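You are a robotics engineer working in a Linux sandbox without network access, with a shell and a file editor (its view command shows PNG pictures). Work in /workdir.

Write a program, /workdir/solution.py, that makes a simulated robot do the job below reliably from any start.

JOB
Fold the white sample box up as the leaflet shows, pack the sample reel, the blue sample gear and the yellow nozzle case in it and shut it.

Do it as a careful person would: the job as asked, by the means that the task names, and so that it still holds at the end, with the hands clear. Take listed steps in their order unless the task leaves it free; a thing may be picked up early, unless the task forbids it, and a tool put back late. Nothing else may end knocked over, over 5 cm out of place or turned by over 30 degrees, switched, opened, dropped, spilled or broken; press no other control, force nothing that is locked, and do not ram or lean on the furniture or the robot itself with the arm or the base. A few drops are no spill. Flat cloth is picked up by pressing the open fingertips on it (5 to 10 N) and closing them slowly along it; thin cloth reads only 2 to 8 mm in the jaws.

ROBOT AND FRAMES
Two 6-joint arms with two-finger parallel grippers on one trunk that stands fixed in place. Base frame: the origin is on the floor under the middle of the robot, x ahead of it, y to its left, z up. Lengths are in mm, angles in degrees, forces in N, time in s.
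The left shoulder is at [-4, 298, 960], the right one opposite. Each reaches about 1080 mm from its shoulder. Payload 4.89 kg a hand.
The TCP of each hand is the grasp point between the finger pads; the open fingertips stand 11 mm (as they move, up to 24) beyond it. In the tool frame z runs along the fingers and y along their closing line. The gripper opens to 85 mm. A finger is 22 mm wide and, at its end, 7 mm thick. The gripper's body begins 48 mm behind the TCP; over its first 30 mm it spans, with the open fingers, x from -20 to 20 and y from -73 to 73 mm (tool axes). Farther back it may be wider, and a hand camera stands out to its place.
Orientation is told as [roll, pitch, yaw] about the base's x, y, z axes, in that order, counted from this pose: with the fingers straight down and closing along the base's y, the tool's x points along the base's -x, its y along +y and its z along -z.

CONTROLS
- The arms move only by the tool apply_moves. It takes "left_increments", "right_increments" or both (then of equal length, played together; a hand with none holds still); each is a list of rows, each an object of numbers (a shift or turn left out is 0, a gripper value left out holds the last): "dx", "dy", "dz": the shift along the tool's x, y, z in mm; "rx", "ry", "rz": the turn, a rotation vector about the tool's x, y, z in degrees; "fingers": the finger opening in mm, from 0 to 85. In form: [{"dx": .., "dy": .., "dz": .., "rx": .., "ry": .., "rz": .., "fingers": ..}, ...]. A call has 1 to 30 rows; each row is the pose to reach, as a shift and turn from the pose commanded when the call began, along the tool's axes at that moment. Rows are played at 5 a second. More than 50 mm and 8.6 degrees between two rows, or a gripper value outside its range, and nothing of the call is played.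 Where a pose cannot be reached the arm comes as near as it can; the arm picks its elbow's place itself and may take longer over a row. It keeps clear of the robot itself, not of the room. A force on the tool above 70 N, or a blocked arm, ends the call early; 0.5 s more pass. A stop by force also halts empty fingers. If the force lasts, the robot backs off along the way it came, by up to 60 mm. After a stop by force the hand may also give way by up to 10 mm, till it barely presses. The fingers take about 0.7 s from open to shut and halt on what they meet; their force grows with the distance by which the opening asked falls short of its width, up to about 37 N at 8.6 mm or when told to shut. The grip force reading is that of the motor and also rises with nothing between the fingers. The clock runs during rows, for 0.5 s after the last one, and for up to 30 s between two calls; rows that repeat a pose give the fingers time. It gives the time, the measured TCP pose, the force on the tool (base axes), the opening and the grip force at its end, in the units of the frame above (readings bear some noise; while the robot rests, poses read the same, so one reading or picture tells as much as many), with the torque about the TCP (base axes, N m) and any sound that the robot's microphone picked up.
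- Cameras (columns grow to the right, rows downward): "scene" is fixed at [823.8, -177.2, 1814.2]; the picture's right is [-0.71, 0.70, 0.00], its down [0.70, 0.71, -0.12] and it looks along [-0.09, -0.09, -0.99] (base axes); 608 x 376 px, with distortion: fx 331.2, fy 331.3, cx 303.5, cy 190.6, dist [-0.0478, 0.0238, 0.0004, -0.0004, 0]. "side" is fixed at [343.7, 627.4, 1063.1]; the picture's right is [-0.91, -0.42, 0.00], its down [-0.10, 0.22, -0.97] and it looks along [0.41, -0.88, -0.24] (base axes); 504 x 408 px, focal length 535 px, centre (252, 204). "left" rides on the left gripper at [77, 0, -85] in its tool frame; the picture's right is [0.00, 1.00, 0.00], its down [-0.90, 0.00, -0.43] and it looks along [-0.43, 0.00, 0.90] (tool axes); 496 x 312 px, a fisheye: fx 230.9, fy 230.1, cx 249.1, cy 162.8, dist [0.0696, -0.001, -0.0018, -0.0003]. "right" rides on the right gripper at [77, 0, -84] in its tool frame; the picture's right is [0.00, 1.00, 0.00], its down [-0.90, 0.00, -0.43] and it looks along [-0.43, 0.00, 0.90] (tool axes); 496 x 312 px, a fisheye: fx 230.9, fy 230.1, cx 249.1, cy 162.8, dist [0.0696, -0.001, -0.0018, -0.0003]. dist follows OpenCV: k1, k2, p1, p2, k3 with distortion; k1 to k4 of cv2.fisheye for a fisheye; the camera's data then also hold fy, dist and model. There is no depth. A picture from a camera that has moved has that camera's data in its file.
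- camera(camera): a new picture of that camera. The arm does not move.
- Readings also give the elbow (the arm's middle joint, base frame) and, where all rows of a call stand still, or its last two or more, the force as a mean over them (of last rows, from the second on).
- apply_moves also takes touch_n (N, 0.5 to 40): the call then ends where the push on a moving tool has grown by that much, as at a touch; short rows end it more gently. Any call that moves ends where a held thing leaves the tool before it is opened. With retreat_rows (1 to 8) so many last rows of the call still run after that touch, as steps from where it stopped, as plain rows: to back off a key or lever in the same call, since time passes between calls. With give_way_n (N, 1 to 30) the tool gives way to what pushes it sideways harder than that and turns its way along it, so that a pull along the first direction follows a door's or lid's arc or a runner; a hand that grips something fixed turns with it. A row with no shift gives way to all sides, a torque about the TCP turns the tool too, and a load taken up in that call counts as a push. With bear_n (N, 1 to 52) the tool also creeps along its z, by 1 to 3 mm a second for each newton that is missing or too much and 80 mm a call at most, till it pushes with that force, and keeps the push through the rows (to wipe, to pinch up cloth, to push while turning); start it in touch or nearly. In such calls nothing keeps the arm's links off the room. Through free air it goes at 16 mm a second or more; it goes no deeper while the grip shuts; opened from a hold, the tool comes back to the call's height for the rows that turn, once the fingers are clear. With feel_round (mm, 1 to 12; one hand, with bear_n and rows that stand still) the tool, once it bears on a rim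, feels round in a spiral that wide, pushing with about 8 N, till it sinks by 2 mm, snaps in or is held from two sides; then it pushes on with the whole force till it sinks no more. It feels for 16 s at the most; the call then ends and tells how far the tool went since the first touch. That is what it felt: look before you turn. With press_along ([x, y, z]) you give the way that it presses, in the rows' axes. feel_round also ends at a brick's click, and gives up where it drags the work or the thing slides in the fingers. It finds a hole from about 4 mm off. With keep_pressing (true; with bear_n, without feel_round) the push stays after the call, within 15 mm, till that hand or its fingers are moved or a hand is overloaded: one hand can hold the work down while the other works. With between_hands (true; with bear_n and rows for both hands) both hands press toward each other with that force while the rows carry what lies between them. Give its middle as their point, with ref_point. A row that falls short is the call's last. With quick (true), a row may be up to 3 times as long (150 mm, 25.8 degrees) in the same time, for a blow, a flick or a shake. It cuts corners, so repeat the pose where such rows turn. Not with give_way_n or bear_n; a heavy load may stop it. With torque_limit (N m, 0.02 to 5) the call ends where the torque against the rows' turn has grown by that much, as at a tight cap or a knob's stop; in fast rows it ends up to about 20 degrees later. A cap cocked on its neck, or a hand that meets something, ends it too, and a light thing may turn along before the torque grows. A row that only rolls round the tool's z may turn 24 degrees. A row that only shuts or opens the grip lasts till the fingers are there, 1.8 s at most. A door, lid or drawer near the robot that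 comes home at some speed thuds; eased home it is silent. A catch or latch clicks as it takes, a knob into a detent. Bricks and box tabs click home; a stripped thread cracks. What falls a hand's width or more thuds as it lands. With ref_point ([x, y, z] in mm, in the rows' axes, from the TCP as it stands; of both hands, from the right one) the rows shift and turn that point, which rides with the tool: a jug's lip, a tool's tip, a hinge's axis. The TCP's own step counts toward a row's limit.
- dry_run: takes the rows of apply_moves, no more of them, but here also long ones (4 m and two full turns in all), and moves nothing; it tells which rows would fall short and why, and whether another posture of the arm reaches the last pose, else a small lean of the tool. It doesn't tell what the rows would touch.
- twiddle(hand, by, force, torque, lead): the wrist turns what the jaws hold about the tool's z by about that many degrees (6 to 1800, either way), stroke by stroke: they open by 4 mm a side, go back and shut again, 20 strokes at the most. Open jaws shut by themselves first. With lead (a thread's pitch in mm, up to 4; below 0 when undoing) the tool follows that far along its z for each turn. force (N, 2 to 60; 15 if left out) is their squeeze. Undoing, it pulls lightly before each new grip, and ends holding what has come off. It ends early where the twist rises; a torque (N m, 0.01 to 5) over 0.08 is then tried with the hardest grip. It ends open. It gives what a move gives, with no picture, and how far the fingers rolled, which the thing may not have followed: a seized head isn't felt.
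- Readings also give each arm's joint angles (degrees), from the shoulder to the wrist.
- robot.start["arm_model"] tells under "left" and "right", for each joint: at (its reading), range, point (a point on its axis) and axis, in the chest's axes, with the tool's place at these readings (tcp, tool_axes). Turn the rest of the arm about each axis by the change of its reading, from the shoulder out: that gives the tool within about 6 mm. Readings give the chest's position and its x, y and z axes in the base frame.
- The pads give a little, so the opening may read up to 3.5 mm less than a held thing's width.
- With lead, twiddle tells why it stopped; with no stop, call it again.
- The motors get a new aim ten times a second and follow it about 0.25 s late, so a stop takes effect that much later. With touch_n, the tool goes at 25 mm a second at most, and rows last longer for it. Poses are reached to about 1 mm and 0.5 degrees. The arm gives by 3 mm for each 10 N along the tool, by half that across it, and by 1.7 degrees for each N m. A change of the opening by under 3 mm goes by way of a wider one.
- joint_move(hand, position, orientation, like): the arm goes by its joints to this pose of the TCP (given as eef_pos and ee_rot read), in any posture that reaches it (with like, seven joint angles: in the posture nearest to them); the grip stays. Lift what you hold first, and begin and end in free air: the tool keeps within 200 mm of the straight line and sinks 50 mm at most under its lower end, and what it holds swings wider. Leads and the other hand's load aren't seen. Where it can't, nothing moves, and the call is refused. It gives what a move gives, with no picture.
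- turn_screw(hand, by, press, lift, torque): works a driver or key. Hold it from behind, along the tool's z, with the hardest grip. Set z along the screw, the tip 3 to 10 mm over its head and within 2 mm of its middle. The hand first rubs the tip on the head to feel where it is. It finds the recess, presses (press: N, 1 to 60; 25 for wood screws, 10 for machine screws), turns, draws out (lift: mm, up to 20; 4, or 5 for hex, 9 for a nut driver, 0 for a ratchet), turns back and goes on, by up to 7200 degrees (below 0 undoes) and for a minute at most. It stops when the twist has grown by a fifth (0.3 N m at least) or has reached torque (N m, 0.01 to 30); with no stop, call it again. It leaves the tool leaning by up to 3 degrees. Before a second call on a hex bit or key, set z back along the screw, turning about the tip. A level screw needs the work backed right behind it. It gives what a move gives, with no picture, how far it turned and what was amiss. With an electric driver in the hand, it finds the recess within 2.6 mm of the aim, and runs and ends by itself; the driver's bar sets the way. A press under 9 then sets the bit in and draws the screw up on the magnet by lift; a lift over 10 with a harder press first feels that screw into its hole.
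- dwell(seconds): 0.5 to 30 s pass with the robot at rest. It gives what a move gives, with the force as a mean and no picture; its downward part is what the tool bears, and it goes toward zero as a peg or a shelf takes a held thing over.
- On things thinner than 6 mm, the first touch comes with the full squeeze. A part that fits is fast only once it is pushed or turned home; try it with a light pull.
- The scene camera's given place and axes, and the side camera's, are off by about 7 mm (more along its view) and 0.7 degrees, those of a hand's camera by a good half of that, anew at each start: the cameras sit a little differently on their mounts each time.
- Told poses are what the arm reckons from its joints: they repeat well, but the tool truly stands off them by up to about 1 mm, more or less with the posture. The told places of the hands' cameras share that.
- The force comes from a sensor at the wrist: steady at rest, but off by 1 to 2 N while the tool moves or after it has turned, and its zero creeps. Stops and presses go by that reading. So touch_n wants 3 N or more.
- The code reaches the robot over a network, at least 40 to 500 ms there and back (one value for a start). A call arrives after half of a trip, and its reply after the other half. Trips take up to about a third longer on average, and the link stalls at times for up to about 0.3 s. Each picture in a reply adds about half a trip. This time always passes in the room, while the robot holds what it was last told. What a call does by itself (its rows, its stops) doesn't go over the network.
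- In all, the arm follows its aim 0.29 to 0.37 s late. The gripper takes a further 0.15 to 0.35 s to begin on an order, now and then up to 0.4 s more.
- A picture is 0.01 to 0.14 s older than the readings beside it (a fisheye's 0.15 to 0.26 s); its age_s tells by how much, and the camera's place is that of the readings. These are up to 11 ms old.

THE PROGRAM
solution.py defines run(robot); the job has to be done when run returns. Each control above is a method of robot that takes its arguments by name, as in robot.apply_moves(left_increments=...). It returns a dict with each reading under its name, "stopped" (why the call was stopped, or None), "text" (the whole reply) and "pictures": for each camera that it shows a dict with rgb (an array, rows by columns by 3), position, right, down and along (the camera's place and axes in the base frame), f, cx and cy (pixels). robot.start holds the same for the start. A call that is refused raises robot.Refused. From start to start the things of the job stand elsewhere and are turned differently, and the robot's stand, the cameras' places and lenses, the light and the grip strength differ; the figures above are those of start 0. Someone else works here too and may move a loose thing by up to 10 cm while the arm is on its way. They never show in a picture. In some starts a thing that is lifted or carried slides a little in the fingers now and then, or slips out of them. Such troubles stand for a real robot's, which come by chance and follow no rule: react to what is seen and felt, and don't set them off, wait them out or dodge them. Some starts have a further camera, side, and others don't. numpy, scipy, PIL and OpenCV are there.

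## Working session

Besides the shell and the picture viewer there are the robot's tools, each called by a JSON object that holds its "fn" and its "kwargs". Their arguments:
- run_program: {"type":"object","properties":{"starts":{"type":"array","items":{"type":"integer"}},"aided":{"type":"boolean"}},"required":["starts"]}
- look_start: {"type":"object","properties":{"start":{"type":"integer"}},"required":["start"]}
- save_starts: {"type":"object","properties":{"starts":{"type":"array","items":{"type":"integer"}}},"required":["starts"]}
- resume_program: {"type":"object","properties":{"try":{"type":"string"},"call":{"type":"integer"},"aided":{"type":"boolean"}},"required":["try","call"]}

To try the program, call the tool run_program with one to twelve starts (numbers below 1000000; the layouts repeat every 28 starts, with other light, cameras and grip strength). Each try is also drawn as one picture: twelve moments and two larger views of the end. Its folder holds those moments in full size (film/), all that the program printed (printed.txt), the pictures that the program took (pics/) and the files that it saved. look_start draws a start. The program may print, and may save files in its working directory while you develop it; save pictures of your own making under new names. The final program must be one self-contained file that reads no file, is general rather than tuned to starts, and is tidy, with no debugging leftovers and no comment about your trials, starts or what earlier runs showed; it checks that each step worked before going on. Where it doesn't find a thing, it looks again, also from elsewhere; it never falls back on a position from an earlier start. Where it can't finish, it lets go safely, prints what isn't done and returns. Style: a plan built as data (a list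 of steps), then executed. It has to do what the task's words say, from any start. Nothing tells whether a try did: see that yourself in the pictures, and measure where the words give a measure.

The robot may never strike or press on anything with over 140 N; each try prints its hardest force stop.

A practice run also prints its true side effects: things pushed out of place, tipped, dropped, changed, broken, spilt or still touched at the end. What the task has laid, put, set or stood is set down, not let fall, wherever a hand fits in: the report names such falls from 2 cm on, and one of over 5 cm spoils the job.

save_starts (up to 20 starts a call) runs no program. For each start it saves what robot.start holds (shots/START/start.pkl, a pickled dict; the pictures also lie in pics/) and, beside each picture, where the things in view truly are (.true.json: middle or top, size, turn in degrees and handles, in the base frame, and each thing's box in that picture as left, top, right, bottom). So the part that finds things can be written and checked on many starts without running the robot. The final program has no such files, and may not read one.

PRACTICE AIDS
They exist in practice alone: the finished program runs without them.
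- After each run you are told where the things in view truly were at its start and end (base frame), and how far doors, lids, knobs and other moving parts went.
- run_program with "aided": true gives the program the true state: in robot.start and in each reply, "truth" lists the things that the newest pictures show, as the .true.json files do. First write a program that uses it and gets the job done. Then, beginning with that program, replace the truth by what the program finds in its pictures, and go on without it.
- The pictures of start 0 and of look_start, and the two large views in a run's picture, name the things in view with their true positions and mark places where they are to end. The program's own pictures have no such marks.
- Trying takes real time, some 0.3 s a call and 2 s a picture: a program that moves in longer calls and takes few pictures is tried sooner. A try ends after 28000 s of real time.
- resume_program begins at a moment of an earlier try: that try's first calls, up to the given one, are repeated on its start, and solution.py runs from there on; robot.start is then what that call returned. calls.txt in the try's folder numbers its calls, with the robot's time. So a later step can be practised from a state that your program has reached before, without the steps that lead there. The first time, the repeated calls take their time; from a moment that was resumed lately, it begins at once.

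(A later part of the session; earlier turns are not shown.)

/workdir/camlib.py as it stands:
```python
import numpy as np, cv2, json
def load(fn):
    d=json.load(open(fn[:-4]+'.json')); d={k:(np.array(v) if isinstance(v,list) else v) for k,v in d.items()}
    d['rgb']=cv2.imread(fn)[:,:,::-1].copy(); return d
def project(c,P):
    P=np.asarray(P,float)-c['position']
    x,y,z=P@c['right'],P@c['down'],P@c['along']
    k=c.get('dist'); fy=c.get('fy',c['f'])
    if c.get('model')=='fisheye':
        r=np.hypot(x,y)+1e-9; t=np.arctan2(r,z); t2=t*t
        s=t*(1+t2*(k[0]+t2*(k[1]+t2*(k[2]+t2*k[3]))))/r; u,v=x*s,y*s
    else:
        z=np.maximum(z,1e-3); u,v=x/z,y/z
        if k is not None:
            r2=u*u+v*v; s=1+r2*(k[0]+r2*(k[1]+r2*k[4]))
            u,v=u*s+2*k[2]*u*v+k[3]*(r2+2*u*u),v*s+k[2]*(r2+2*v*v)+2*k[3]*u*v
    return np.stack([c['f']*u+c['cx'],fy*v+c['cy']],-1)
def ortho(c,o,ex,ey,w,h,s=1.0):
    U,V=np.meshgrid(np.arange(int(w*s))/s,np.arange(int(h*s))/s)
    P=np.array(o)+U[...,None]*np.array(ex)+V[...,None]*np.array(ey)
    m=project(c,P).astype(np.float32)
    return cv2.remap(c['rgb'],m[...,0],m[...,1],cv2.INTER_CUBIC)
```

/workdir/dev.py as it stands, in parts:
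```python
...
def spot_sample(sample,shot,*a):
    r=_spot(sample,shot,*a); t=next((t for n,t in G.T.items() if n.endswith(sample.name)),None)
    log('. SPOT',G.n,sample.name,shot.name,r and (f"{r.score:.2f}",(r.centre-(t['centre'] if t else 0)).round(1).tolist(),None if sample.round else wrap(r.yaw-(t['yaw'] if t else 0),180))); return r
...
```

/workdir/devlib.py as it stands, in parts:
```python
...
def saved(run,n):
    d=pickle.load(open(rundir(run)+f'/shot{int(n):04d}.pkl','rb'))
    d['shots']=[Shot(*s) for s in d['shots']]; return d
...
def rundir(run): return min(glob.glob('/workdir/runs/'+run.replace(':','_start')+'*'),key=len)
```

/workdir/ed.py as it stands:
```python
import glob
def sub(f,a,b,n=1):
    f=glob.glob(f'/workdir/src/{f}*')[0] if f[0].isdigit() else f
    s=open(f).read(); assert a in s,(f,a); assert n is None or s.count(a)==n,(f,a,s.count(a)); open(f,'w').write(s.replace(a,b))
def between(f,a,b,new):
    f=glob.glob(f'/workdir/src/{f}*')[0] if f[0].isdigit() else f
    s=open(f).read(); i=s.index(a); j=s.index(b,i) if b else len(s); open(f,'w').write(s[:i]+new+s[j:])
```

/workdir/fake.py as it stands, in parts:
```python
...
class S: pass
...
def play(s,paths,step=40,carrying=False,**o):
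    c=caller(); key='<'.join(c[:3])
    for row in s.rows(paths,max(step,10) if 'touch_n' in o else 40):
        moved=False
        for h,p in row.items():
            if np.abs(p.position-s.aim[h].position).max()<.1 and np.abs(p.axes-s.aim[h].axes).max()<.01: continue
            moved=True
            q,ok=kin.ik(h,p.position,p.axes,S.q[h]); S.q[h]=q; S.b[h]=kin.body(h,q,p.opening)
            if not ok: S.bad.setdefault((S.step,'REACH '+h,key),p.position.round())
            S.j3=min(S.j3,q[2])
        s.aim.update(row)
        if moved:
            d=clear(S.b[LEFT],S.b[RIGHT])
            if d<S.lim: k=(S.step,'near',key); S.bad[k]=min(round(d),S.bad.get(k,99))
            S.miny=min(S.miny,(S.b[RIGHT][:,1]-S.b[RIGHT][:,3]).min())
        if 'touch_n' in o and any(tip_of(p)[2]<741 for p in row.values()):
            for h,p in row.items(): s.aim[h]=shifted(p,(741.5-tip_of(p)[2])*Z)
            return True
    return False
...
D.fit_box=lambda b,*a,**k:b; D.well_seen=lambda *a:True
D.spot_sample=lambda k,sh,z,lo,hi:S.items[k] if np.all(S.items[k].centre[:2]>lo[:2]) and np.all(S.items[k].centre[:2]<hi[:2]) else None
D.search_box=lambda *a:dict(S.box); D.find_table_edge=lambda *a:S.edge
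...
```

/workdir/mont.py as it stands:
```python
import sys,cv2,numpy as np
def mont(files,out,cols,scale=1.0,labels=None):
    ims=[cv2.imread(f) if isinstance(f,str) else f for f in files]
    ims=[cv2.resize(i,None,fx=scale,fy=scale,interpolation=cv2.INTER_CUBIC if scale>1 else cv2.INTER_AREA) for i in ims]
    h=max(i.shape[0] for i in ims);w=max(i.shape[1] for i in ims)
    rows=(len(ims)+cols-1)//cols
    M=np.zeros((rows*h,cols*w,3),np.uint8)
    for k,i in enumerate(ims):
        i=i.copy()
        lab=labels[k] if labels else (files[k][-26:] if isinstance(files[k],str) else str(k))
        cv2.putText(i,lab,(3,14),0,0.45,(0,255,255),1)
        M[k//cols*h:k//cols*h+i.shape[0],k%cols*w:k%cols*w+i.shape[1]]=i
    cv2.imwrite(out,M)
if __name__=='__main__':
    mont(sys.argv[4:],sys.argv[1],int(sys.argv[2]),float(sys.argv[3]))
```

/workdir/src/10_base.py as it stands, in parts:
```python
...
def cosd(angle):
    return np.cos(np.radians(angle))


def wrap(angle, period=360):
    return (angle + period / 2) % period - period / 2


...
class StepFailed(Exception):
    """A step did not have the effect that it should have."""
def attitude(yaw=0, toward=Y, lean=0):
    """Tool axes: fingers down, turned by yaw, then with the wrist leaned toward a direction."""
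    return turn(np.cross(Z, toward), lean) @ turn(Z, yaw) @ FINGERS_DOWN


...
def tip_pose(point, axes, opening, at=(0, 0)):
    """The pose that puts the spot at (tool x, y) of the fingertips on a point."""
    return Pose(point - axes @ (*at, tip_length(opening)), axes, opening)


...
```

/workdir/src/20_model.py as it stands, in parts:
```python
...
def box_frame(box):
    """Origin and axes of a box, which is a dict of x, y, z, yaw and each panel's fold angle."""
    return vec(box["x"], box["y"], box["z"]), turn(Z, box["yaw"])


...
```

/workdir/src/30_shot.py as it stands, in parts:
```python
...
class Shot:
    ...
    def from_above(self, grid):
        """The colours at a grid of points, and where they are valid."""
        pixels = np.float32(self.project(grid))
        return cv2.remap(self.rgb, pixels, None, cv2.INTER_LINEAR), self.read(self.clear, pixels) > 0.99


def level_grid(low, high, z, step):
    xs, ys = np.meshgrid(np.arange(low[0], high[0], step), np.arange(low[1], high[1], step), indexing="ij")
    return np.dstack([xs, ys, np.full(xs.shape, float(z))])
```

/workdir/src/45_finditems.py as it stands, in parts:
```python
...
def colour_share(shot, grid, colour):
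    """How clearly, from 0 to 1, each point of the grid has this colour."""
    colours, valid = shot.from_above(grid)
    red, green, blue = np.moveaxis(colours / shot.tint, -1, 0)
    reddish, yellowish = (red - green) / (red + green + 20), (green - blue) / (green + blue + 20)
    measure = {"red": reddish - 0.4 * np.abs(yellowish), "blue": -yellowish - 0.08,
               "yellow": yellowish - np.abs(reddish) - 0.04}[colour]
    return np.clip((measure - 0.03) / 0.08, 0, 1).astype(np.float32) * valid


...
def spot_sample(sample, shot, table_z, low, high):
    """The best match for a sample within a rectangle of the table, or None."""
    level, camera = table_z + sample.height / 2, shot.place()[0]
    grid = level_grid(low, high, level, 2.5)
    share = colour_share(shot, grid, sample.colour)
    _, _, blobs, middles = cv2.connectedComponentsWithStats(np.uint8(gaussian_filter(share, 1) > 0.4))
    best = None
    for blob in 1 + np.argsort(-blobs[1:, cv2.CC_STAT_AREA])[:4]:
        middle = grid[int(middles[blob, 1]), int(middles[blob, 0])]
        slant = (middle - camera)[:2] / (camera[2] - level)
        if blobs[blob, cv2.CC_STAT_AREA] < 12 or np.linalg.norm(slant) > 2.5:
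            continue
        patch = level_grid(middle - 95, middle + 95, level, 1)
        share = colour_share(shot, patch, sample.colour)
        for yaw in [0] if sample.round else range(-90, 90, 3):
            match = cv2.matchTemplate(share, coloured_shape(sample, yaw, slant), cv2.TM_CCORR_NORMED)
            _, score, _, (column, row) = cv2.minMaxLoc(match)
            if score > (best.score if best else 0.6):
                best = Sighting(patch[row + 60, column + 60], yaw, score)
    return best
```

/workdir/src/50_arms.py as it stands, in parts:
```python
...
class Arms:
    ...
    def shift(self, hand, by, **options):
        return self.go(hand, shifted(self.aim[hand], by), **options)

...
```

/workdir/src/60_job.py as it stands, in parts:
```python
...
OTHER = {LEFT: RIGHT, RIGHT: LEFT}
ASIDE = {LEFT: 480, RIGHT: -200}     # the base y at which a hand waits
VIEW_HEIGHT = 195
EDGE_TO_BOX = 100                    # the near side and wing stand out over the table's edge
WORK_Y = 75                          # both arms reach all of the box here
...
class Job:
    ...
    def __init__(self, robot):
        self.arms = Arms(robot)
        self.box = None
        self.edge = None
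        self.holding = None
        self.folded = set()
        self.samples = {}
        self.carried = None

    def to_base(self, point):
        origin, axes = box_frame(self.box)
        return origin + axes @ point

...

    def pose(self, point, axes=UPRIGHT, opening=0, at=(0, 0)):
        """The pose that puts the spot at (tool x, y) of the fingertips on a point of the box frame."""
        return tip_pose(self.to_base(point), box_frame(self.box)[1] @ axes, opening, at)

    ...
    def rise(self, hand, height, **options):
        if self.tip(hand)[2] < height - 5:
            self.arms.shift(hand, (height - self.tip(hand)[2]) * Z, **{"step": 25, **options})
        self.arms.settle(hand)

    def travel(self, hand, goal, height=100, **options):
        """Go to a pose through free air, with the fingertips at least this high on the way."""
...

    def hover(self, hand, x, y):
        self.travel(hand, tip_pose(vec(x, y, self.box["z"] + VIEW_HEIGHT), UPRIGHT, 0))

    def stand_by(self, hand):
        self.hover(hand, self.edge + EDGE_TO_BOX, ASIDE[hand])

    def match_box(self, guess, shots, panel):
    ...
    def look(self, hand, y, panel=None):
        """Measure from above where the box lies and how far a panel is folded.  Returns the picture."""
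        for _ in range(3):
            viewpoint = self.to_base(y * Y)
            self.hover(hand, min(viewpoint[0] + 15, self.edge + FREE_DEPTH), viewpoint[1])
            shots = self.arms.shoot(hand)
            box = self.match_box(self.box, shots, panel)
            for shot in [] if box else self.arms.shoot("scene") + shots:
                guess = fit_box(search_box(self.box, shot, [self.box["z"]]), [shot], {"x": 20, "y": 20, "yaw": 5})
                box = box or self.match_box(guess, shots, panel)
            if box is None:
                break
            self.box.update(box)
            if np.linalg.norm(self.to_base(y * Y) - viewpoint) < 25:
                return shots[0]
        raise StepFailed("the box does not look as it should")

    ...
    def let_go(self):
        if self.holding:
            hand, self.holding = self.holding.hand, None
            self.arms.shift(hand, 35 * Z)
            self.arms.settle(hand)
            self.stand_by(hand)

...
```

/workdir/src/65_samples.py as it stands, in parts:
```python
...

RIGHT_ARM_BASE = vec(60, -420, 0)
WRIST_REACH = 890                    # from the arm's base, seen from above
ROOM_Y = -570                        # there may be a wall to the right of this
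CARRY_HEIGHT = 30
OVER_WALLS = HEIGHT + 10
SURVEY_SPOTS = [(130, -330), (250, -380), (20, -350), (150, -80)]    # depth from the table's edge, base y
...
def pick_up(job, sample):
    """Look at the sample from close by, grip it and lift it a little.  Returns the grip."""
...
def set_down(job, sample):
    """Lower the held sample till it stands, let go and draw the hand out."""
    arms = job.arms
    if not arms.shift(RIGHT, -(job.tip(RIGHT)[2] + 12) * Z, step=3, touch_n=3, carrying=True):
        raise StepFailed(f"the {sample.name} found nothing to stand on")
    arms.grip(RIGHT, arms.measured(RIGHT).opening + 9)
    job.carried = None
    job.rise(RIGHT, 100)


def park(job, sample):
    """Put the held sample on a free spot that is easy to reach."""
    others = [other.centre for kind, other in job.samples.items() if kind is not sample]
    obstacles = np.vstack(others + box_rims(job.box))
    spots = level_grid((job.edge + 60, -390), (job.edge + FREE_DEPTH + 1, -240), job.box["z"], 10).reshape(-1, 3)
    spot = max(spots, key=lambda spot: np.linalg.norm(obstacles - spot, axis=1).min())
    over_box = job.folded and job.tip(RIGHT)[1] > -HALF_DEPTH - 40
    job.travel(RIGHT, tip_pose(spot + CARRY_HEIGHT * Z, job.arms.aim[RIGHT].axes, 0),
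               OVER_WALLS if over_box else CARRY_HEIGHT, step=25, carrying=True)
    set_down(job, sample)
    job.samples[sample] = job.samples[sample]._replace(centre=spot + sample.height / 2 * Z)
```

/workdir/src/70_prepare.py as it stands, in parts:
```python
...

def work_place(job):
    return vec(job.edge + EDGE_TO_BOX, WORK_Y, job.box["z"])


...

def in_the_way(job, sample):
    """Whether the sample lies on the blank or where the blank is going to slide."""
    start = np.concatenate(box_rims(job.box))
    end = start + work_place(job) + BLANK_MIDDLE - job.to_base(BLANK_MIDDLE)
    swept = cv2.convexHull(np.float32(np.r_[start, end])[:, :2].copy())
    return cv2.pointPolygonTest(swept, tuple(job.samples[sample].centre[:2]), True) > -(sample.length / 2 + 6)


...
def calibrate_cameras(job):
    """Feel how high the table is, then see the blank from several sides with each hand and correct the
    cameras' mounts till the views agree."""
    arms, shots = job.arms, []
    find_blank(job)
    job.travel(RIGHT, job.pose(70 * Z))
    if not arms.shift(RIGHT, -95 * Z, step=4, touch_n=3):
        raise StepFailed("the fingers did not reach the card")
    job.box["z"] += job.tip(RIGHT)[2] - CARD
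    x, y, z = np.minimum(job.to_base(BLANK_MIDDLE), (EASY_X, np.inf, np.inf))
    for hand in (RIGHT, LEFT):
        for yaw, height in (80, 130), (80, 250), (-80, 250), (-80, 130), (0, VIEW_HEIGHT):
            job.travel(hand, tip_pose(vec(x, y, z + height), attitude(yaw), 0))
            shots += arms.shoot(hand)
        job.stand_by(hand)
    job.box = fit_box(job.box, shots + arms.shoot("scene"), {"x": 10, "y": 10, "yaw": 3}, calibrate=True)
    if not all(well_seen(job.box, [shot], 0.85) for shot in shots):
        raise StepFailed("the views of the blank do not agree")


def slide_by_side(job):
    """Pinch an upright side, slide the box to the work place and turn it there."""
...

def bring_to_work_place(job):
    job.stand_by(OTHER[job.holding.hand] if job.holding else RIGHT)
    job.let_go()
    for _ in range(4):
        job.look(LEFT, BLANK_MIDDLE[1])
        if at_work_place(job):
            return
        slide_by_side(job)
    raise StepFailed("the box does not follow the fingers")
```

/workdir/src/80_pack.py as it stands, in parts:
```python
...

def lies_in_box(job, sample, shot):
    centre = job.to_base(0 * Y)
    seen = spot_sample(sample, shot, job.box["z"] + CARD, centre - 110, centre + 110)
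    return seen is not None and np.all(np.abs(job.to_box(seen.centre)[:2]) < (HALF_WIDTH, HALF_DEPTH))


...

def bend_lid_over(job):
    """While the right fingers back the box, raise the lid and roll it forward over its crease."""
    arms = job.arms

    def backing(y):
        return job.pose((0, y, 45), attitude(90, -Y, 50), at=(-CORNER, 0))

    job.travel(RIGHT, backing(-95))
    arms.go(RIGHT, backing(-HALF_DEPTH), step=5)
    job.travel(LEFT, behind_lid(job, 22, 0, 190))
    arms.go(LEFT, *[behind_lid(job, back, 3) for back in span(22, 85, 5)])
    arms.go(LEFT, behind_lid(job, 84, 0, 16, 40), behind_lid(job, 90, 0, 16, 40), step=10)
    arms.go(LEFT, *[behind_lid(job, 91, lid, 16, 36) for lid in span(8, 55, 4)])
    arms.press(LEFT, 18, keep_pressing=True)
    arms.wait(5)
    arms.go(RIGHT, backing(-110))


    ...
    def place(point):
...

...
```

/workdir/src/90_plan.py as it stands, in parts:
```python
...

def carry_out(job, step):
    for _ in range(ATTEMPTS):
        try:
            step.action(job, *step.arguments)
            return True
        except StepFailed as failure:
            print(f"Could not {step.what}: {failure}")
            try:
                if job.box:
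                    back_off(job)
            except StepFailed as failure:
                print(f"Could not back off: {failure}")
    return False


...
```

View /workdir/v/a.png

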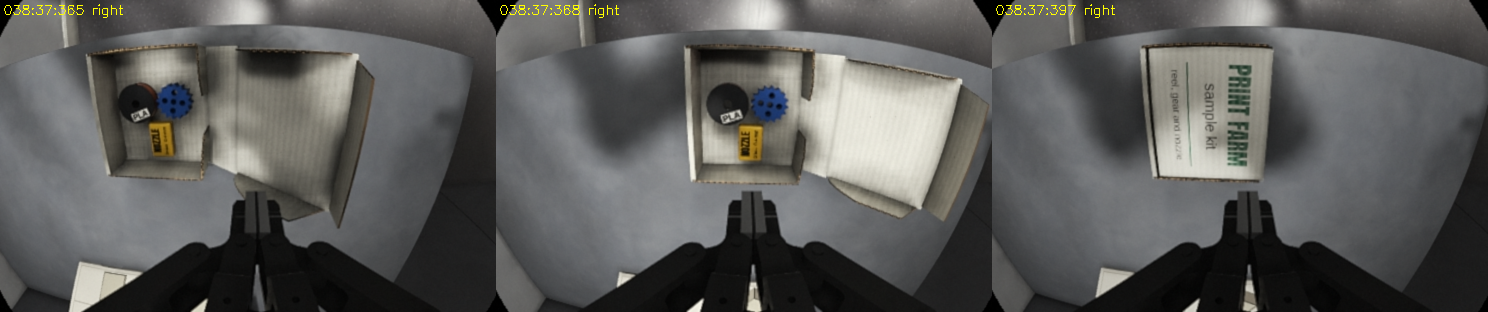

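```bash
cd /workdir && cat > /tmp/e.py <<'E'
from ed import *
sub('45','''    measure = {"red": reddish - 0.4 * np.abs(yellowish), "blue": -yellowish - 0.08,
               "yellow": yellowish - np.abs(reddish) - 0.04}[colour]
''','''    measure = {"red": reddish - 0.4 * np.abs(yellowish), "blue": -yellowish - 0.08,
               "yellow": yellowish - np.abs(reddish) - 0.04,
               "black": 0.48 - np.maximum(green, blue) / (np.percentile(green, 75) + 1)}[colour]
''')
sub('45','''        share = colour_share(shot, patch, sample.colour)
''','''        inside = np.all((patch[..., :2] > low[:2]) & (patch[..., :2] < high[:2]), axis=2)
        share = colour_share(shot, patch, sample.colour) * inside
''')
sub('60','''ASIDE = {LEFT: 480, RIGHT: -200}     # the base y at which a hand waits
''','''RIGHTMOST_Y = -390                   # farther right, the upright right arm may meet a wall
''')
sub('60','''        self.hover(hand, self.edge + EDGE_TO_BOX, ASIDE[hand])
''','''        y = WORK_Y + 405 if hand == LEFT else max(min(self.box["y"], WORK_Y) - 275, RIGHTMOST_Y)
        self.hover(hand, self.edge + EDGE_TO_BOX, y)
''')
E
PYTHONPATH=. python3 /tmp/e.py; cat > t14.py <<'E'
from devlib import *
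for run in('036:12','036:17','037:12','038:37','038:31'):
  for f in sorted(glob.glob(rundir(run)+'/shot*.pkl')):
    n=int(f[-8:-4]); d=saved(run,n); b=d['box']
    if not b or b['inner wall']!=90: continue
    s=d['shots'][0]; c=vec(b['x'],b['y'],0)
    if np.linalg.norm((s.place()[0]-c)[:2])>170: continue
    o=[]
    for k in (REEL._replace(colour='black'),GEAR,CASE):
        r=spot_sample(k,s,741.5,c-(81,69.5,0),c+(81,69.5,0)); t=next((t for m,t in d['T'].items() if m.endswith(k.name)),None)
        o.append((t and bool(np.linalg.norm((t['centre']-c)[:2])<90), r and (round(r.score,2),t and (r.centre-t['centre']).round().tolist()[:2])))
    print(run,n,o)
E
python3 t14.py; python3 fake.py 'range(28)' 'skip=range(5,16),lim=18' | grep -v " 17 REACH right look\| 18 REACH right look\| 19 REACH right look"
```

```text
038:37 231 [(False, None), (False, None), (False, None)]
038:37 289 [(False, None), (False, None), (False, None)]
038:37 306 [(False, None), (False, None), (False, None)]
038:37 333 [(True, (0.74, [1.0, -4.0])), (False, None), (False, None)]
038:37 349 [(True, (0.73, [1.0, -4.0])), (True, (0.9, [1.0, -2.0])), (False, None)]
038:37 365 [(True, (0.72, [1.0, -3.0])), (True, (0.9, [1.0, -3.0])), (True, (0.96, [0.0, -2.0]))]
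038:37 368 [(True, (0.73, [2.0, -1.0])), (True, (0.9, [1.0, -0.0])), (True, (0.98, [1.0, 0.0]))]
038:37 397 [(True, None), (True, None), (True, None)]
038:31 228 [(False, None), (False, None), (False, None)]
038:31 288 [(False, None), (False, None), (False, None)]
038:31 305 [(False, None), (False, None), (False, None)]
0 edge 602 box 754 -116 -15 miny start -683 [-683, -561, -561, -581] j3 2
1 edge 503 box 617 -129 -1 miny start -581 [-581, -557, -557, -560] j3 41
2 edge 553 box 767 -145 14 miny start -580 [-580, -559, -559, -566] j3 13
3 edge 597 box 751 -21 0 miny start -537 [-537, -483, -483, -567] j3 2
4 edge 502 box 715 -31 0 miny start -514 [-514, -491, -491, -538] j3 41
5 edge 454 box 598 -60 -29 miny start -536 [-536, -513, -513, -560] j3 52
6 edge 451 box 657 -94 -17 miny start -599 [-599, -539, -539, -564] j3 52
7 edge 500 box 638 -203 5 miny start -647 [-647, -561, -557, -578] j3 40
8 edge 451 box 622 62 -163 miny start -530 [-530, -495, -461, -560] j3 52
    2 REACH right calibrate_cameras:59 [618.  25. 873.]
    2 REACH right calibrate_cameras:60 [622.  62. 825.]
    2 REACH right calibrate_cameras:66 [622.  62. 799.]
9 edge 552 box 731 -24 38 miny start -623 [-623, -486, -486, -566] j3 25
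10 edge 406 box 529 -54 -26 miny start -539 [-539, -508, -508, -541] j3 60
11 edge 504 box 690 -83 25 miny start -526 [-526, -532, -532, -553] j3 40
12 edge 456 box 642 -18 4 miny start -517 [-517, -483, -481, -560] j3 51
13 edge 502 box 716 22 -25 miny start -532 [-532, -482, -465, -564] j3 41
14 edge 549 box 762 -26 -2 miny start -523 [-523, -487, -487, -567] j3 26
15 edge 553 box 727 -42 -16 miny start -540 [-540, -501, -501, -569] j3 24
16 edge 451 box 587 29 -12 miny start -514 [-514, -482, -467, -482] j3 52
17 edge 603 box 840 -56 13 miny start -666 [-666, -513, -513, -588] j3 2
18 edge 406 box 595 -104 5 miny start -553 [-553, -544, -544, -564] j3 60
19 edge 405 box 579 38 7 miny start -514 [-514, -481, -469, -557] j3 60
20 edge 602 box 751 -145 -39 miny start -555 [-555, -561, -561, -565] j3 2
    3 REACH left look:79<hold:114<fold_panel:27 [822. -67. 959.]
    3 REACH left look:79<confirm:95<fold_panel:56 [822. -67. 959.]
    4 REACH left look:79<bring_to_work_place:98 [ 791. -114.  959.]
21 edge 548 box 801 49 165 miny start -550 [-550, -497, -456, -563] j3 26
22 edge 405 box 597 -5 -31 miny start -553 [-553, -481, -471, -563] j3 60
23 edge 403 box 676 -134 18 miny start -610 [-610, -551, -551, -558] j3 49
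24 edge 603 box 794 -13 -27 miny start -627 [-627, -482, -477, -564] j3 2
25 edge 401 box 565 -65 1 miny start -589 [-589, -515, -515, -566] j3 61
26 edge 451 box 727 52 16 miny start -592 [-592, -482, -463, -480] j3 40
27 edge 553 box 725 -83 4 miny start -581 [-581, -534, -534, -563] j3 24
```

```bash
cd /workdir && cat > /tmp/e.py <<'E'
from ed import *
sub('60','''VIEW_HEIGHT = 195
''','''ARM_BASE = {LEFT: vec(60, 420, 0), RIGHT: vec(60, -420, 0)}
VIEW_HEIGHT = 195
VIEW_REACH = 870                     # from an arm's base, with the hand at that height
''')
sub('60','''    def hover(self, hand, x, y):
''','''    def hover(self, hand, x, y):
        base = ARM_BASE[hand]
        x = min(x, base[0] + np.sqrt(max(VIEW_REACH ** 2 - (y - base[1]) ** 2, 0)))
''')
sub('60','''        self.holding = None
        self.folded''','''        self.placed = False
        self.holding = None
        self.folded''')
sub('60','''    def pose(self, point''','''    def work_place(self):
        return vec(self.edge + EDGE_TO_BOX, WORK_Y, self.box["z"])

    def misplacement(self):
        """How far the box is from the work place; below 1 it lies well."""
        x, y, _ = box_frame(self.box)[0] - self.work_place()
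        return max(abs(x) / 10, abs(y) / 25, abs(wrap(self.box["yaw"])) / 3)

    def pose(self, point''')
sub('60','''            self.box.update(box)
''','''            self.box.update(box)
            if self.placed and self.misplacement() > 3:
                raise StepFailed("the box has moved from its place")
''')
sub('65','''RIGHT_ARM_BASE = vec(60, -420, 0)
''','')
sub('65','RIGHT_ARM_BASE','ARM_BASE[RIGHT]')
sub('65','OVER_WALLS = HEIGHT + 10','OVER_WALLS = HEIGHT + 18')
sub('65','(job.edge + 60, -390)','(job.edge + 60, RIGHTMOST_Y)')
sub('65','''    if not arms.shift(RIGHT, -(job.tip(RIGHT)[2] + 12) * Z, step=3, touch_n=3, carrying=True):
        raise StepFailed(f"the {sample.name} found nothing to stand on")
''','''    touched = arms.shift(RIGHT, -(job.tip(RIGHT)[2] + 12) * Z, step=3, touch_n=3, carrying=True)
    if not touched or job.tip(RIGHT)[2] > CARRY_HEIGHT:
        raise StepFailed(f"the {sample.name} found no place to stand")
''')
between('70','def work_place','def in_the_way','')
sub('70','work_place(job) +','job.work_place() +',2)
sub('70','job.travel(RIGHT, job.pose(70 * Z))','job.travel(RIGHT, tip_pose(job.to_base(70 * Z), UPRIGHT, 0))')
between('70','def bring_to_work_place',None,'''def bring_to_work_place(job):
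    job.placed = False
    job.stand_by(LEFT)
    job.let_go()
    for _ in range(4):
        job.look(LEFT, BLANK_MIDDLE[1])
        if job.misplacement() < 1:
            job.placed = True
            return
        job.stand_by(RIGHT)
        slide_by_side(job)
    raise StepFailed("the box does not follow the fingers")


''')
between('80','def lies_in_box','def bend_lid_over','''def lies_in_box(job, sample):
    """Look into the box for a sample.  From above, the reel shows only its black flange."""
    shot = job.look(RIGHT, 0)
    middle, half = job.to_base(CARD * Z), vec(HALF_WIDTH, HALF_DEPTH, 0)
    top = sample._replace(colour="black") if sample is REEL else sample
    return spot_sample(top, shot, middle[2], middle - half, middle + half) is not None


def pack(job, sample, x, y, yaw):
    """Set a sample down at a place on the box's floor."""
    if lies_in_box(job, sample):
        return
    grasp = pick_up(job, sample)
    if grasp.axes[2, 2] > -cosd(1) or grasp.opening != sample.width:
        park(job, sample)
        pick_up(job, sample)
    job.travel(RIGHT, job.pose((x, -130, CARRY_HEIGHT), attitude(yaw)), CARRY_HEIGHT, step=25, carrying=True)
    job.travel(RIGHT, job.pose((x, y, OVER_WALLS), attitude(yaw)), OVER_WALLS, step=25, carrying=True)
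    set_down(job, sample)
    if not lies_in_box(job, sample):
        raise StepFailed(f"the {sample.name} is not in the box")


''')
sub('65','''    job.carried = None
    job.rise(RIGHT, 100)
''','''    job.carried = None
    job.samples[sample] = job.samples[sample]._replace(centre=job.to_base((*job.tip(RIGHT)[:2], sample.height / 2)))
    job.rise(RIGHT, 100)
''')
sub('65','''    job.samples[sample] = job.samples[sample]._replace(centre=spot + sample.height / 2 * Z)
''','')
between('90','def carry_out',None,'''def attempt(what, action, *arguments):
    try:
        action(*arguments)
        return True
    except StepFailed as failure:
        print(f"Could not {what}: {failure}")
        return False


def carry_out(job, step):
    """Do a step.  After a failure, draw back, see that the box is in its place and try again."""
    placed = job.placed
    for number in range(ATTEMPTS):
        ready = not (number and placed) or attempt("put the box back", bring_to_work_place, job)
        if ready and attempt(step.what, step.action, job, *step.arguments):
            return True
        if job.box:
            attempt("draw back", back_off, job)
    return False


def run(robot):
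    job = Job(robot)
    for number, step in enumerate(PLAN):
        if not carry_out(job, step):
            print("Not done: " + "; ".join(step.what for step in PLAN[number:]))
            return
    print("The box is folded, packed and shut.")
''')
sub('fake.py',"D.spot_sample=lambda k,sh,z,lo,hi:S.items[k] if np.all(S.items[k].centre[:2]>lo[:2]) and np.all(S.items[k].centre[:2]<hi[:2]) else None",
"D.spot_sample=lambda k,sh,z,lo,hi:next((v for m,v in S.items.items() if m.name==k.name and np.all(v.centre[:2]>lo[:2]) and np.all(v.centre[:2]<hi[:2])),None)")
sub('fake.py',"S.j3=min(S.j3,q[2])","S.j3=min(S.j3,q[2])\n            if q[2]<15: S.bad.setdefault((S.step,'stretched '+h,key),p.position.round())")
E
PYTHONPATH=. python3 /tmp/e.py;  python3 fake.py '[0,2,3,8,17,20,21,24]' 'lim=4'
python3 - <<'E'
from devlib import *
d=saved('038:37',368); s=d['shots'][0]; b=d['box']; c=vec(b['x'],b['y'],0)
g=level_grid(c-110,c+110,750,1); col,_=s.from_above(g); col=col/s.tint
r=np.maximum(col[...,1],col[...,2])/np.percentile(col[...,1],75)
print(np.round(r[70:130:6,50:115:6],2))
E
```

```text
0 edge 602 box 754 -116 -15 miny start -683 [-683, -561, -561, -581] j3 26
2 edge 553 box 767 -145 14 miny start -580 [-580, -559, -559, -566] j3 26
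3 edge 597 box 751 -21 0 miny start -537 [-537, -483, -483, -567] j3 37
8 edge 451 box 622 62 -163 miny start -530 [-530, -482, -461, -560] j3 67
17 edge 603 box 840 -56 13 miny start -666 [-666, -513, -513, -588] j3 26
20 edge 602 box 751 -145 -39 miny start -555 [-555, -561, -561, -565] j3 26
21 edge 548 box 801 49 165 miny start -550 [-550, -483, -456, -563] j3 34
24 edge 603 box 794 -13 -27 miny start -627 [-627, -482, -477, -564] j3 31
[[0.45 0.55 0.59 0.6  0.6  0.65 0.64 0.69 0.75 0.72 0.72]
 [0.46 0.53 0.56 0.55 0.26 0.15 0.16 0.2  0.5  0.63 0.64]
 [0.49 0.53 0.48 0.14 0.16 0.16 0.15 0.17 0.16 0.35 0.55]
 [0.48 0.56 0.2  0.2  0.19 0.17 0.15 0.16 0.15 0.16 0.45]
 [0.5  0.53 0.24 0.26 0.24 0.18 0.16 0.15 0.16 0.17 0.25]
 [0.58 0.42 0.28 0.28 0.28 0.2  0.22 0.15 0.15 0.16 0.2 ]
 [0.67 0.62 0.31 0.31 0.3  0.22 0.2  0.17 0.17 0.16 0.2 ]
 [0.72 0.84 0.32 0.32 0.29 0.5  1.03 1.19 1.2  0.17 0.33]
 [0.79 0.93 0.57 0.29 0.68 0.87 0.68 1.01 1.05 0.35 0.42]
 [1.   1.03 0.97 0.5  0.25 1.02 0.85 0.34 0.28 0.43 0.45]]
```

```bash
cd /workdir && sed -i 's/"black": 0.48 -/"black": 0.42 -/' src/45_finditems.py && ./mk ""
```

```text
(no output)
```

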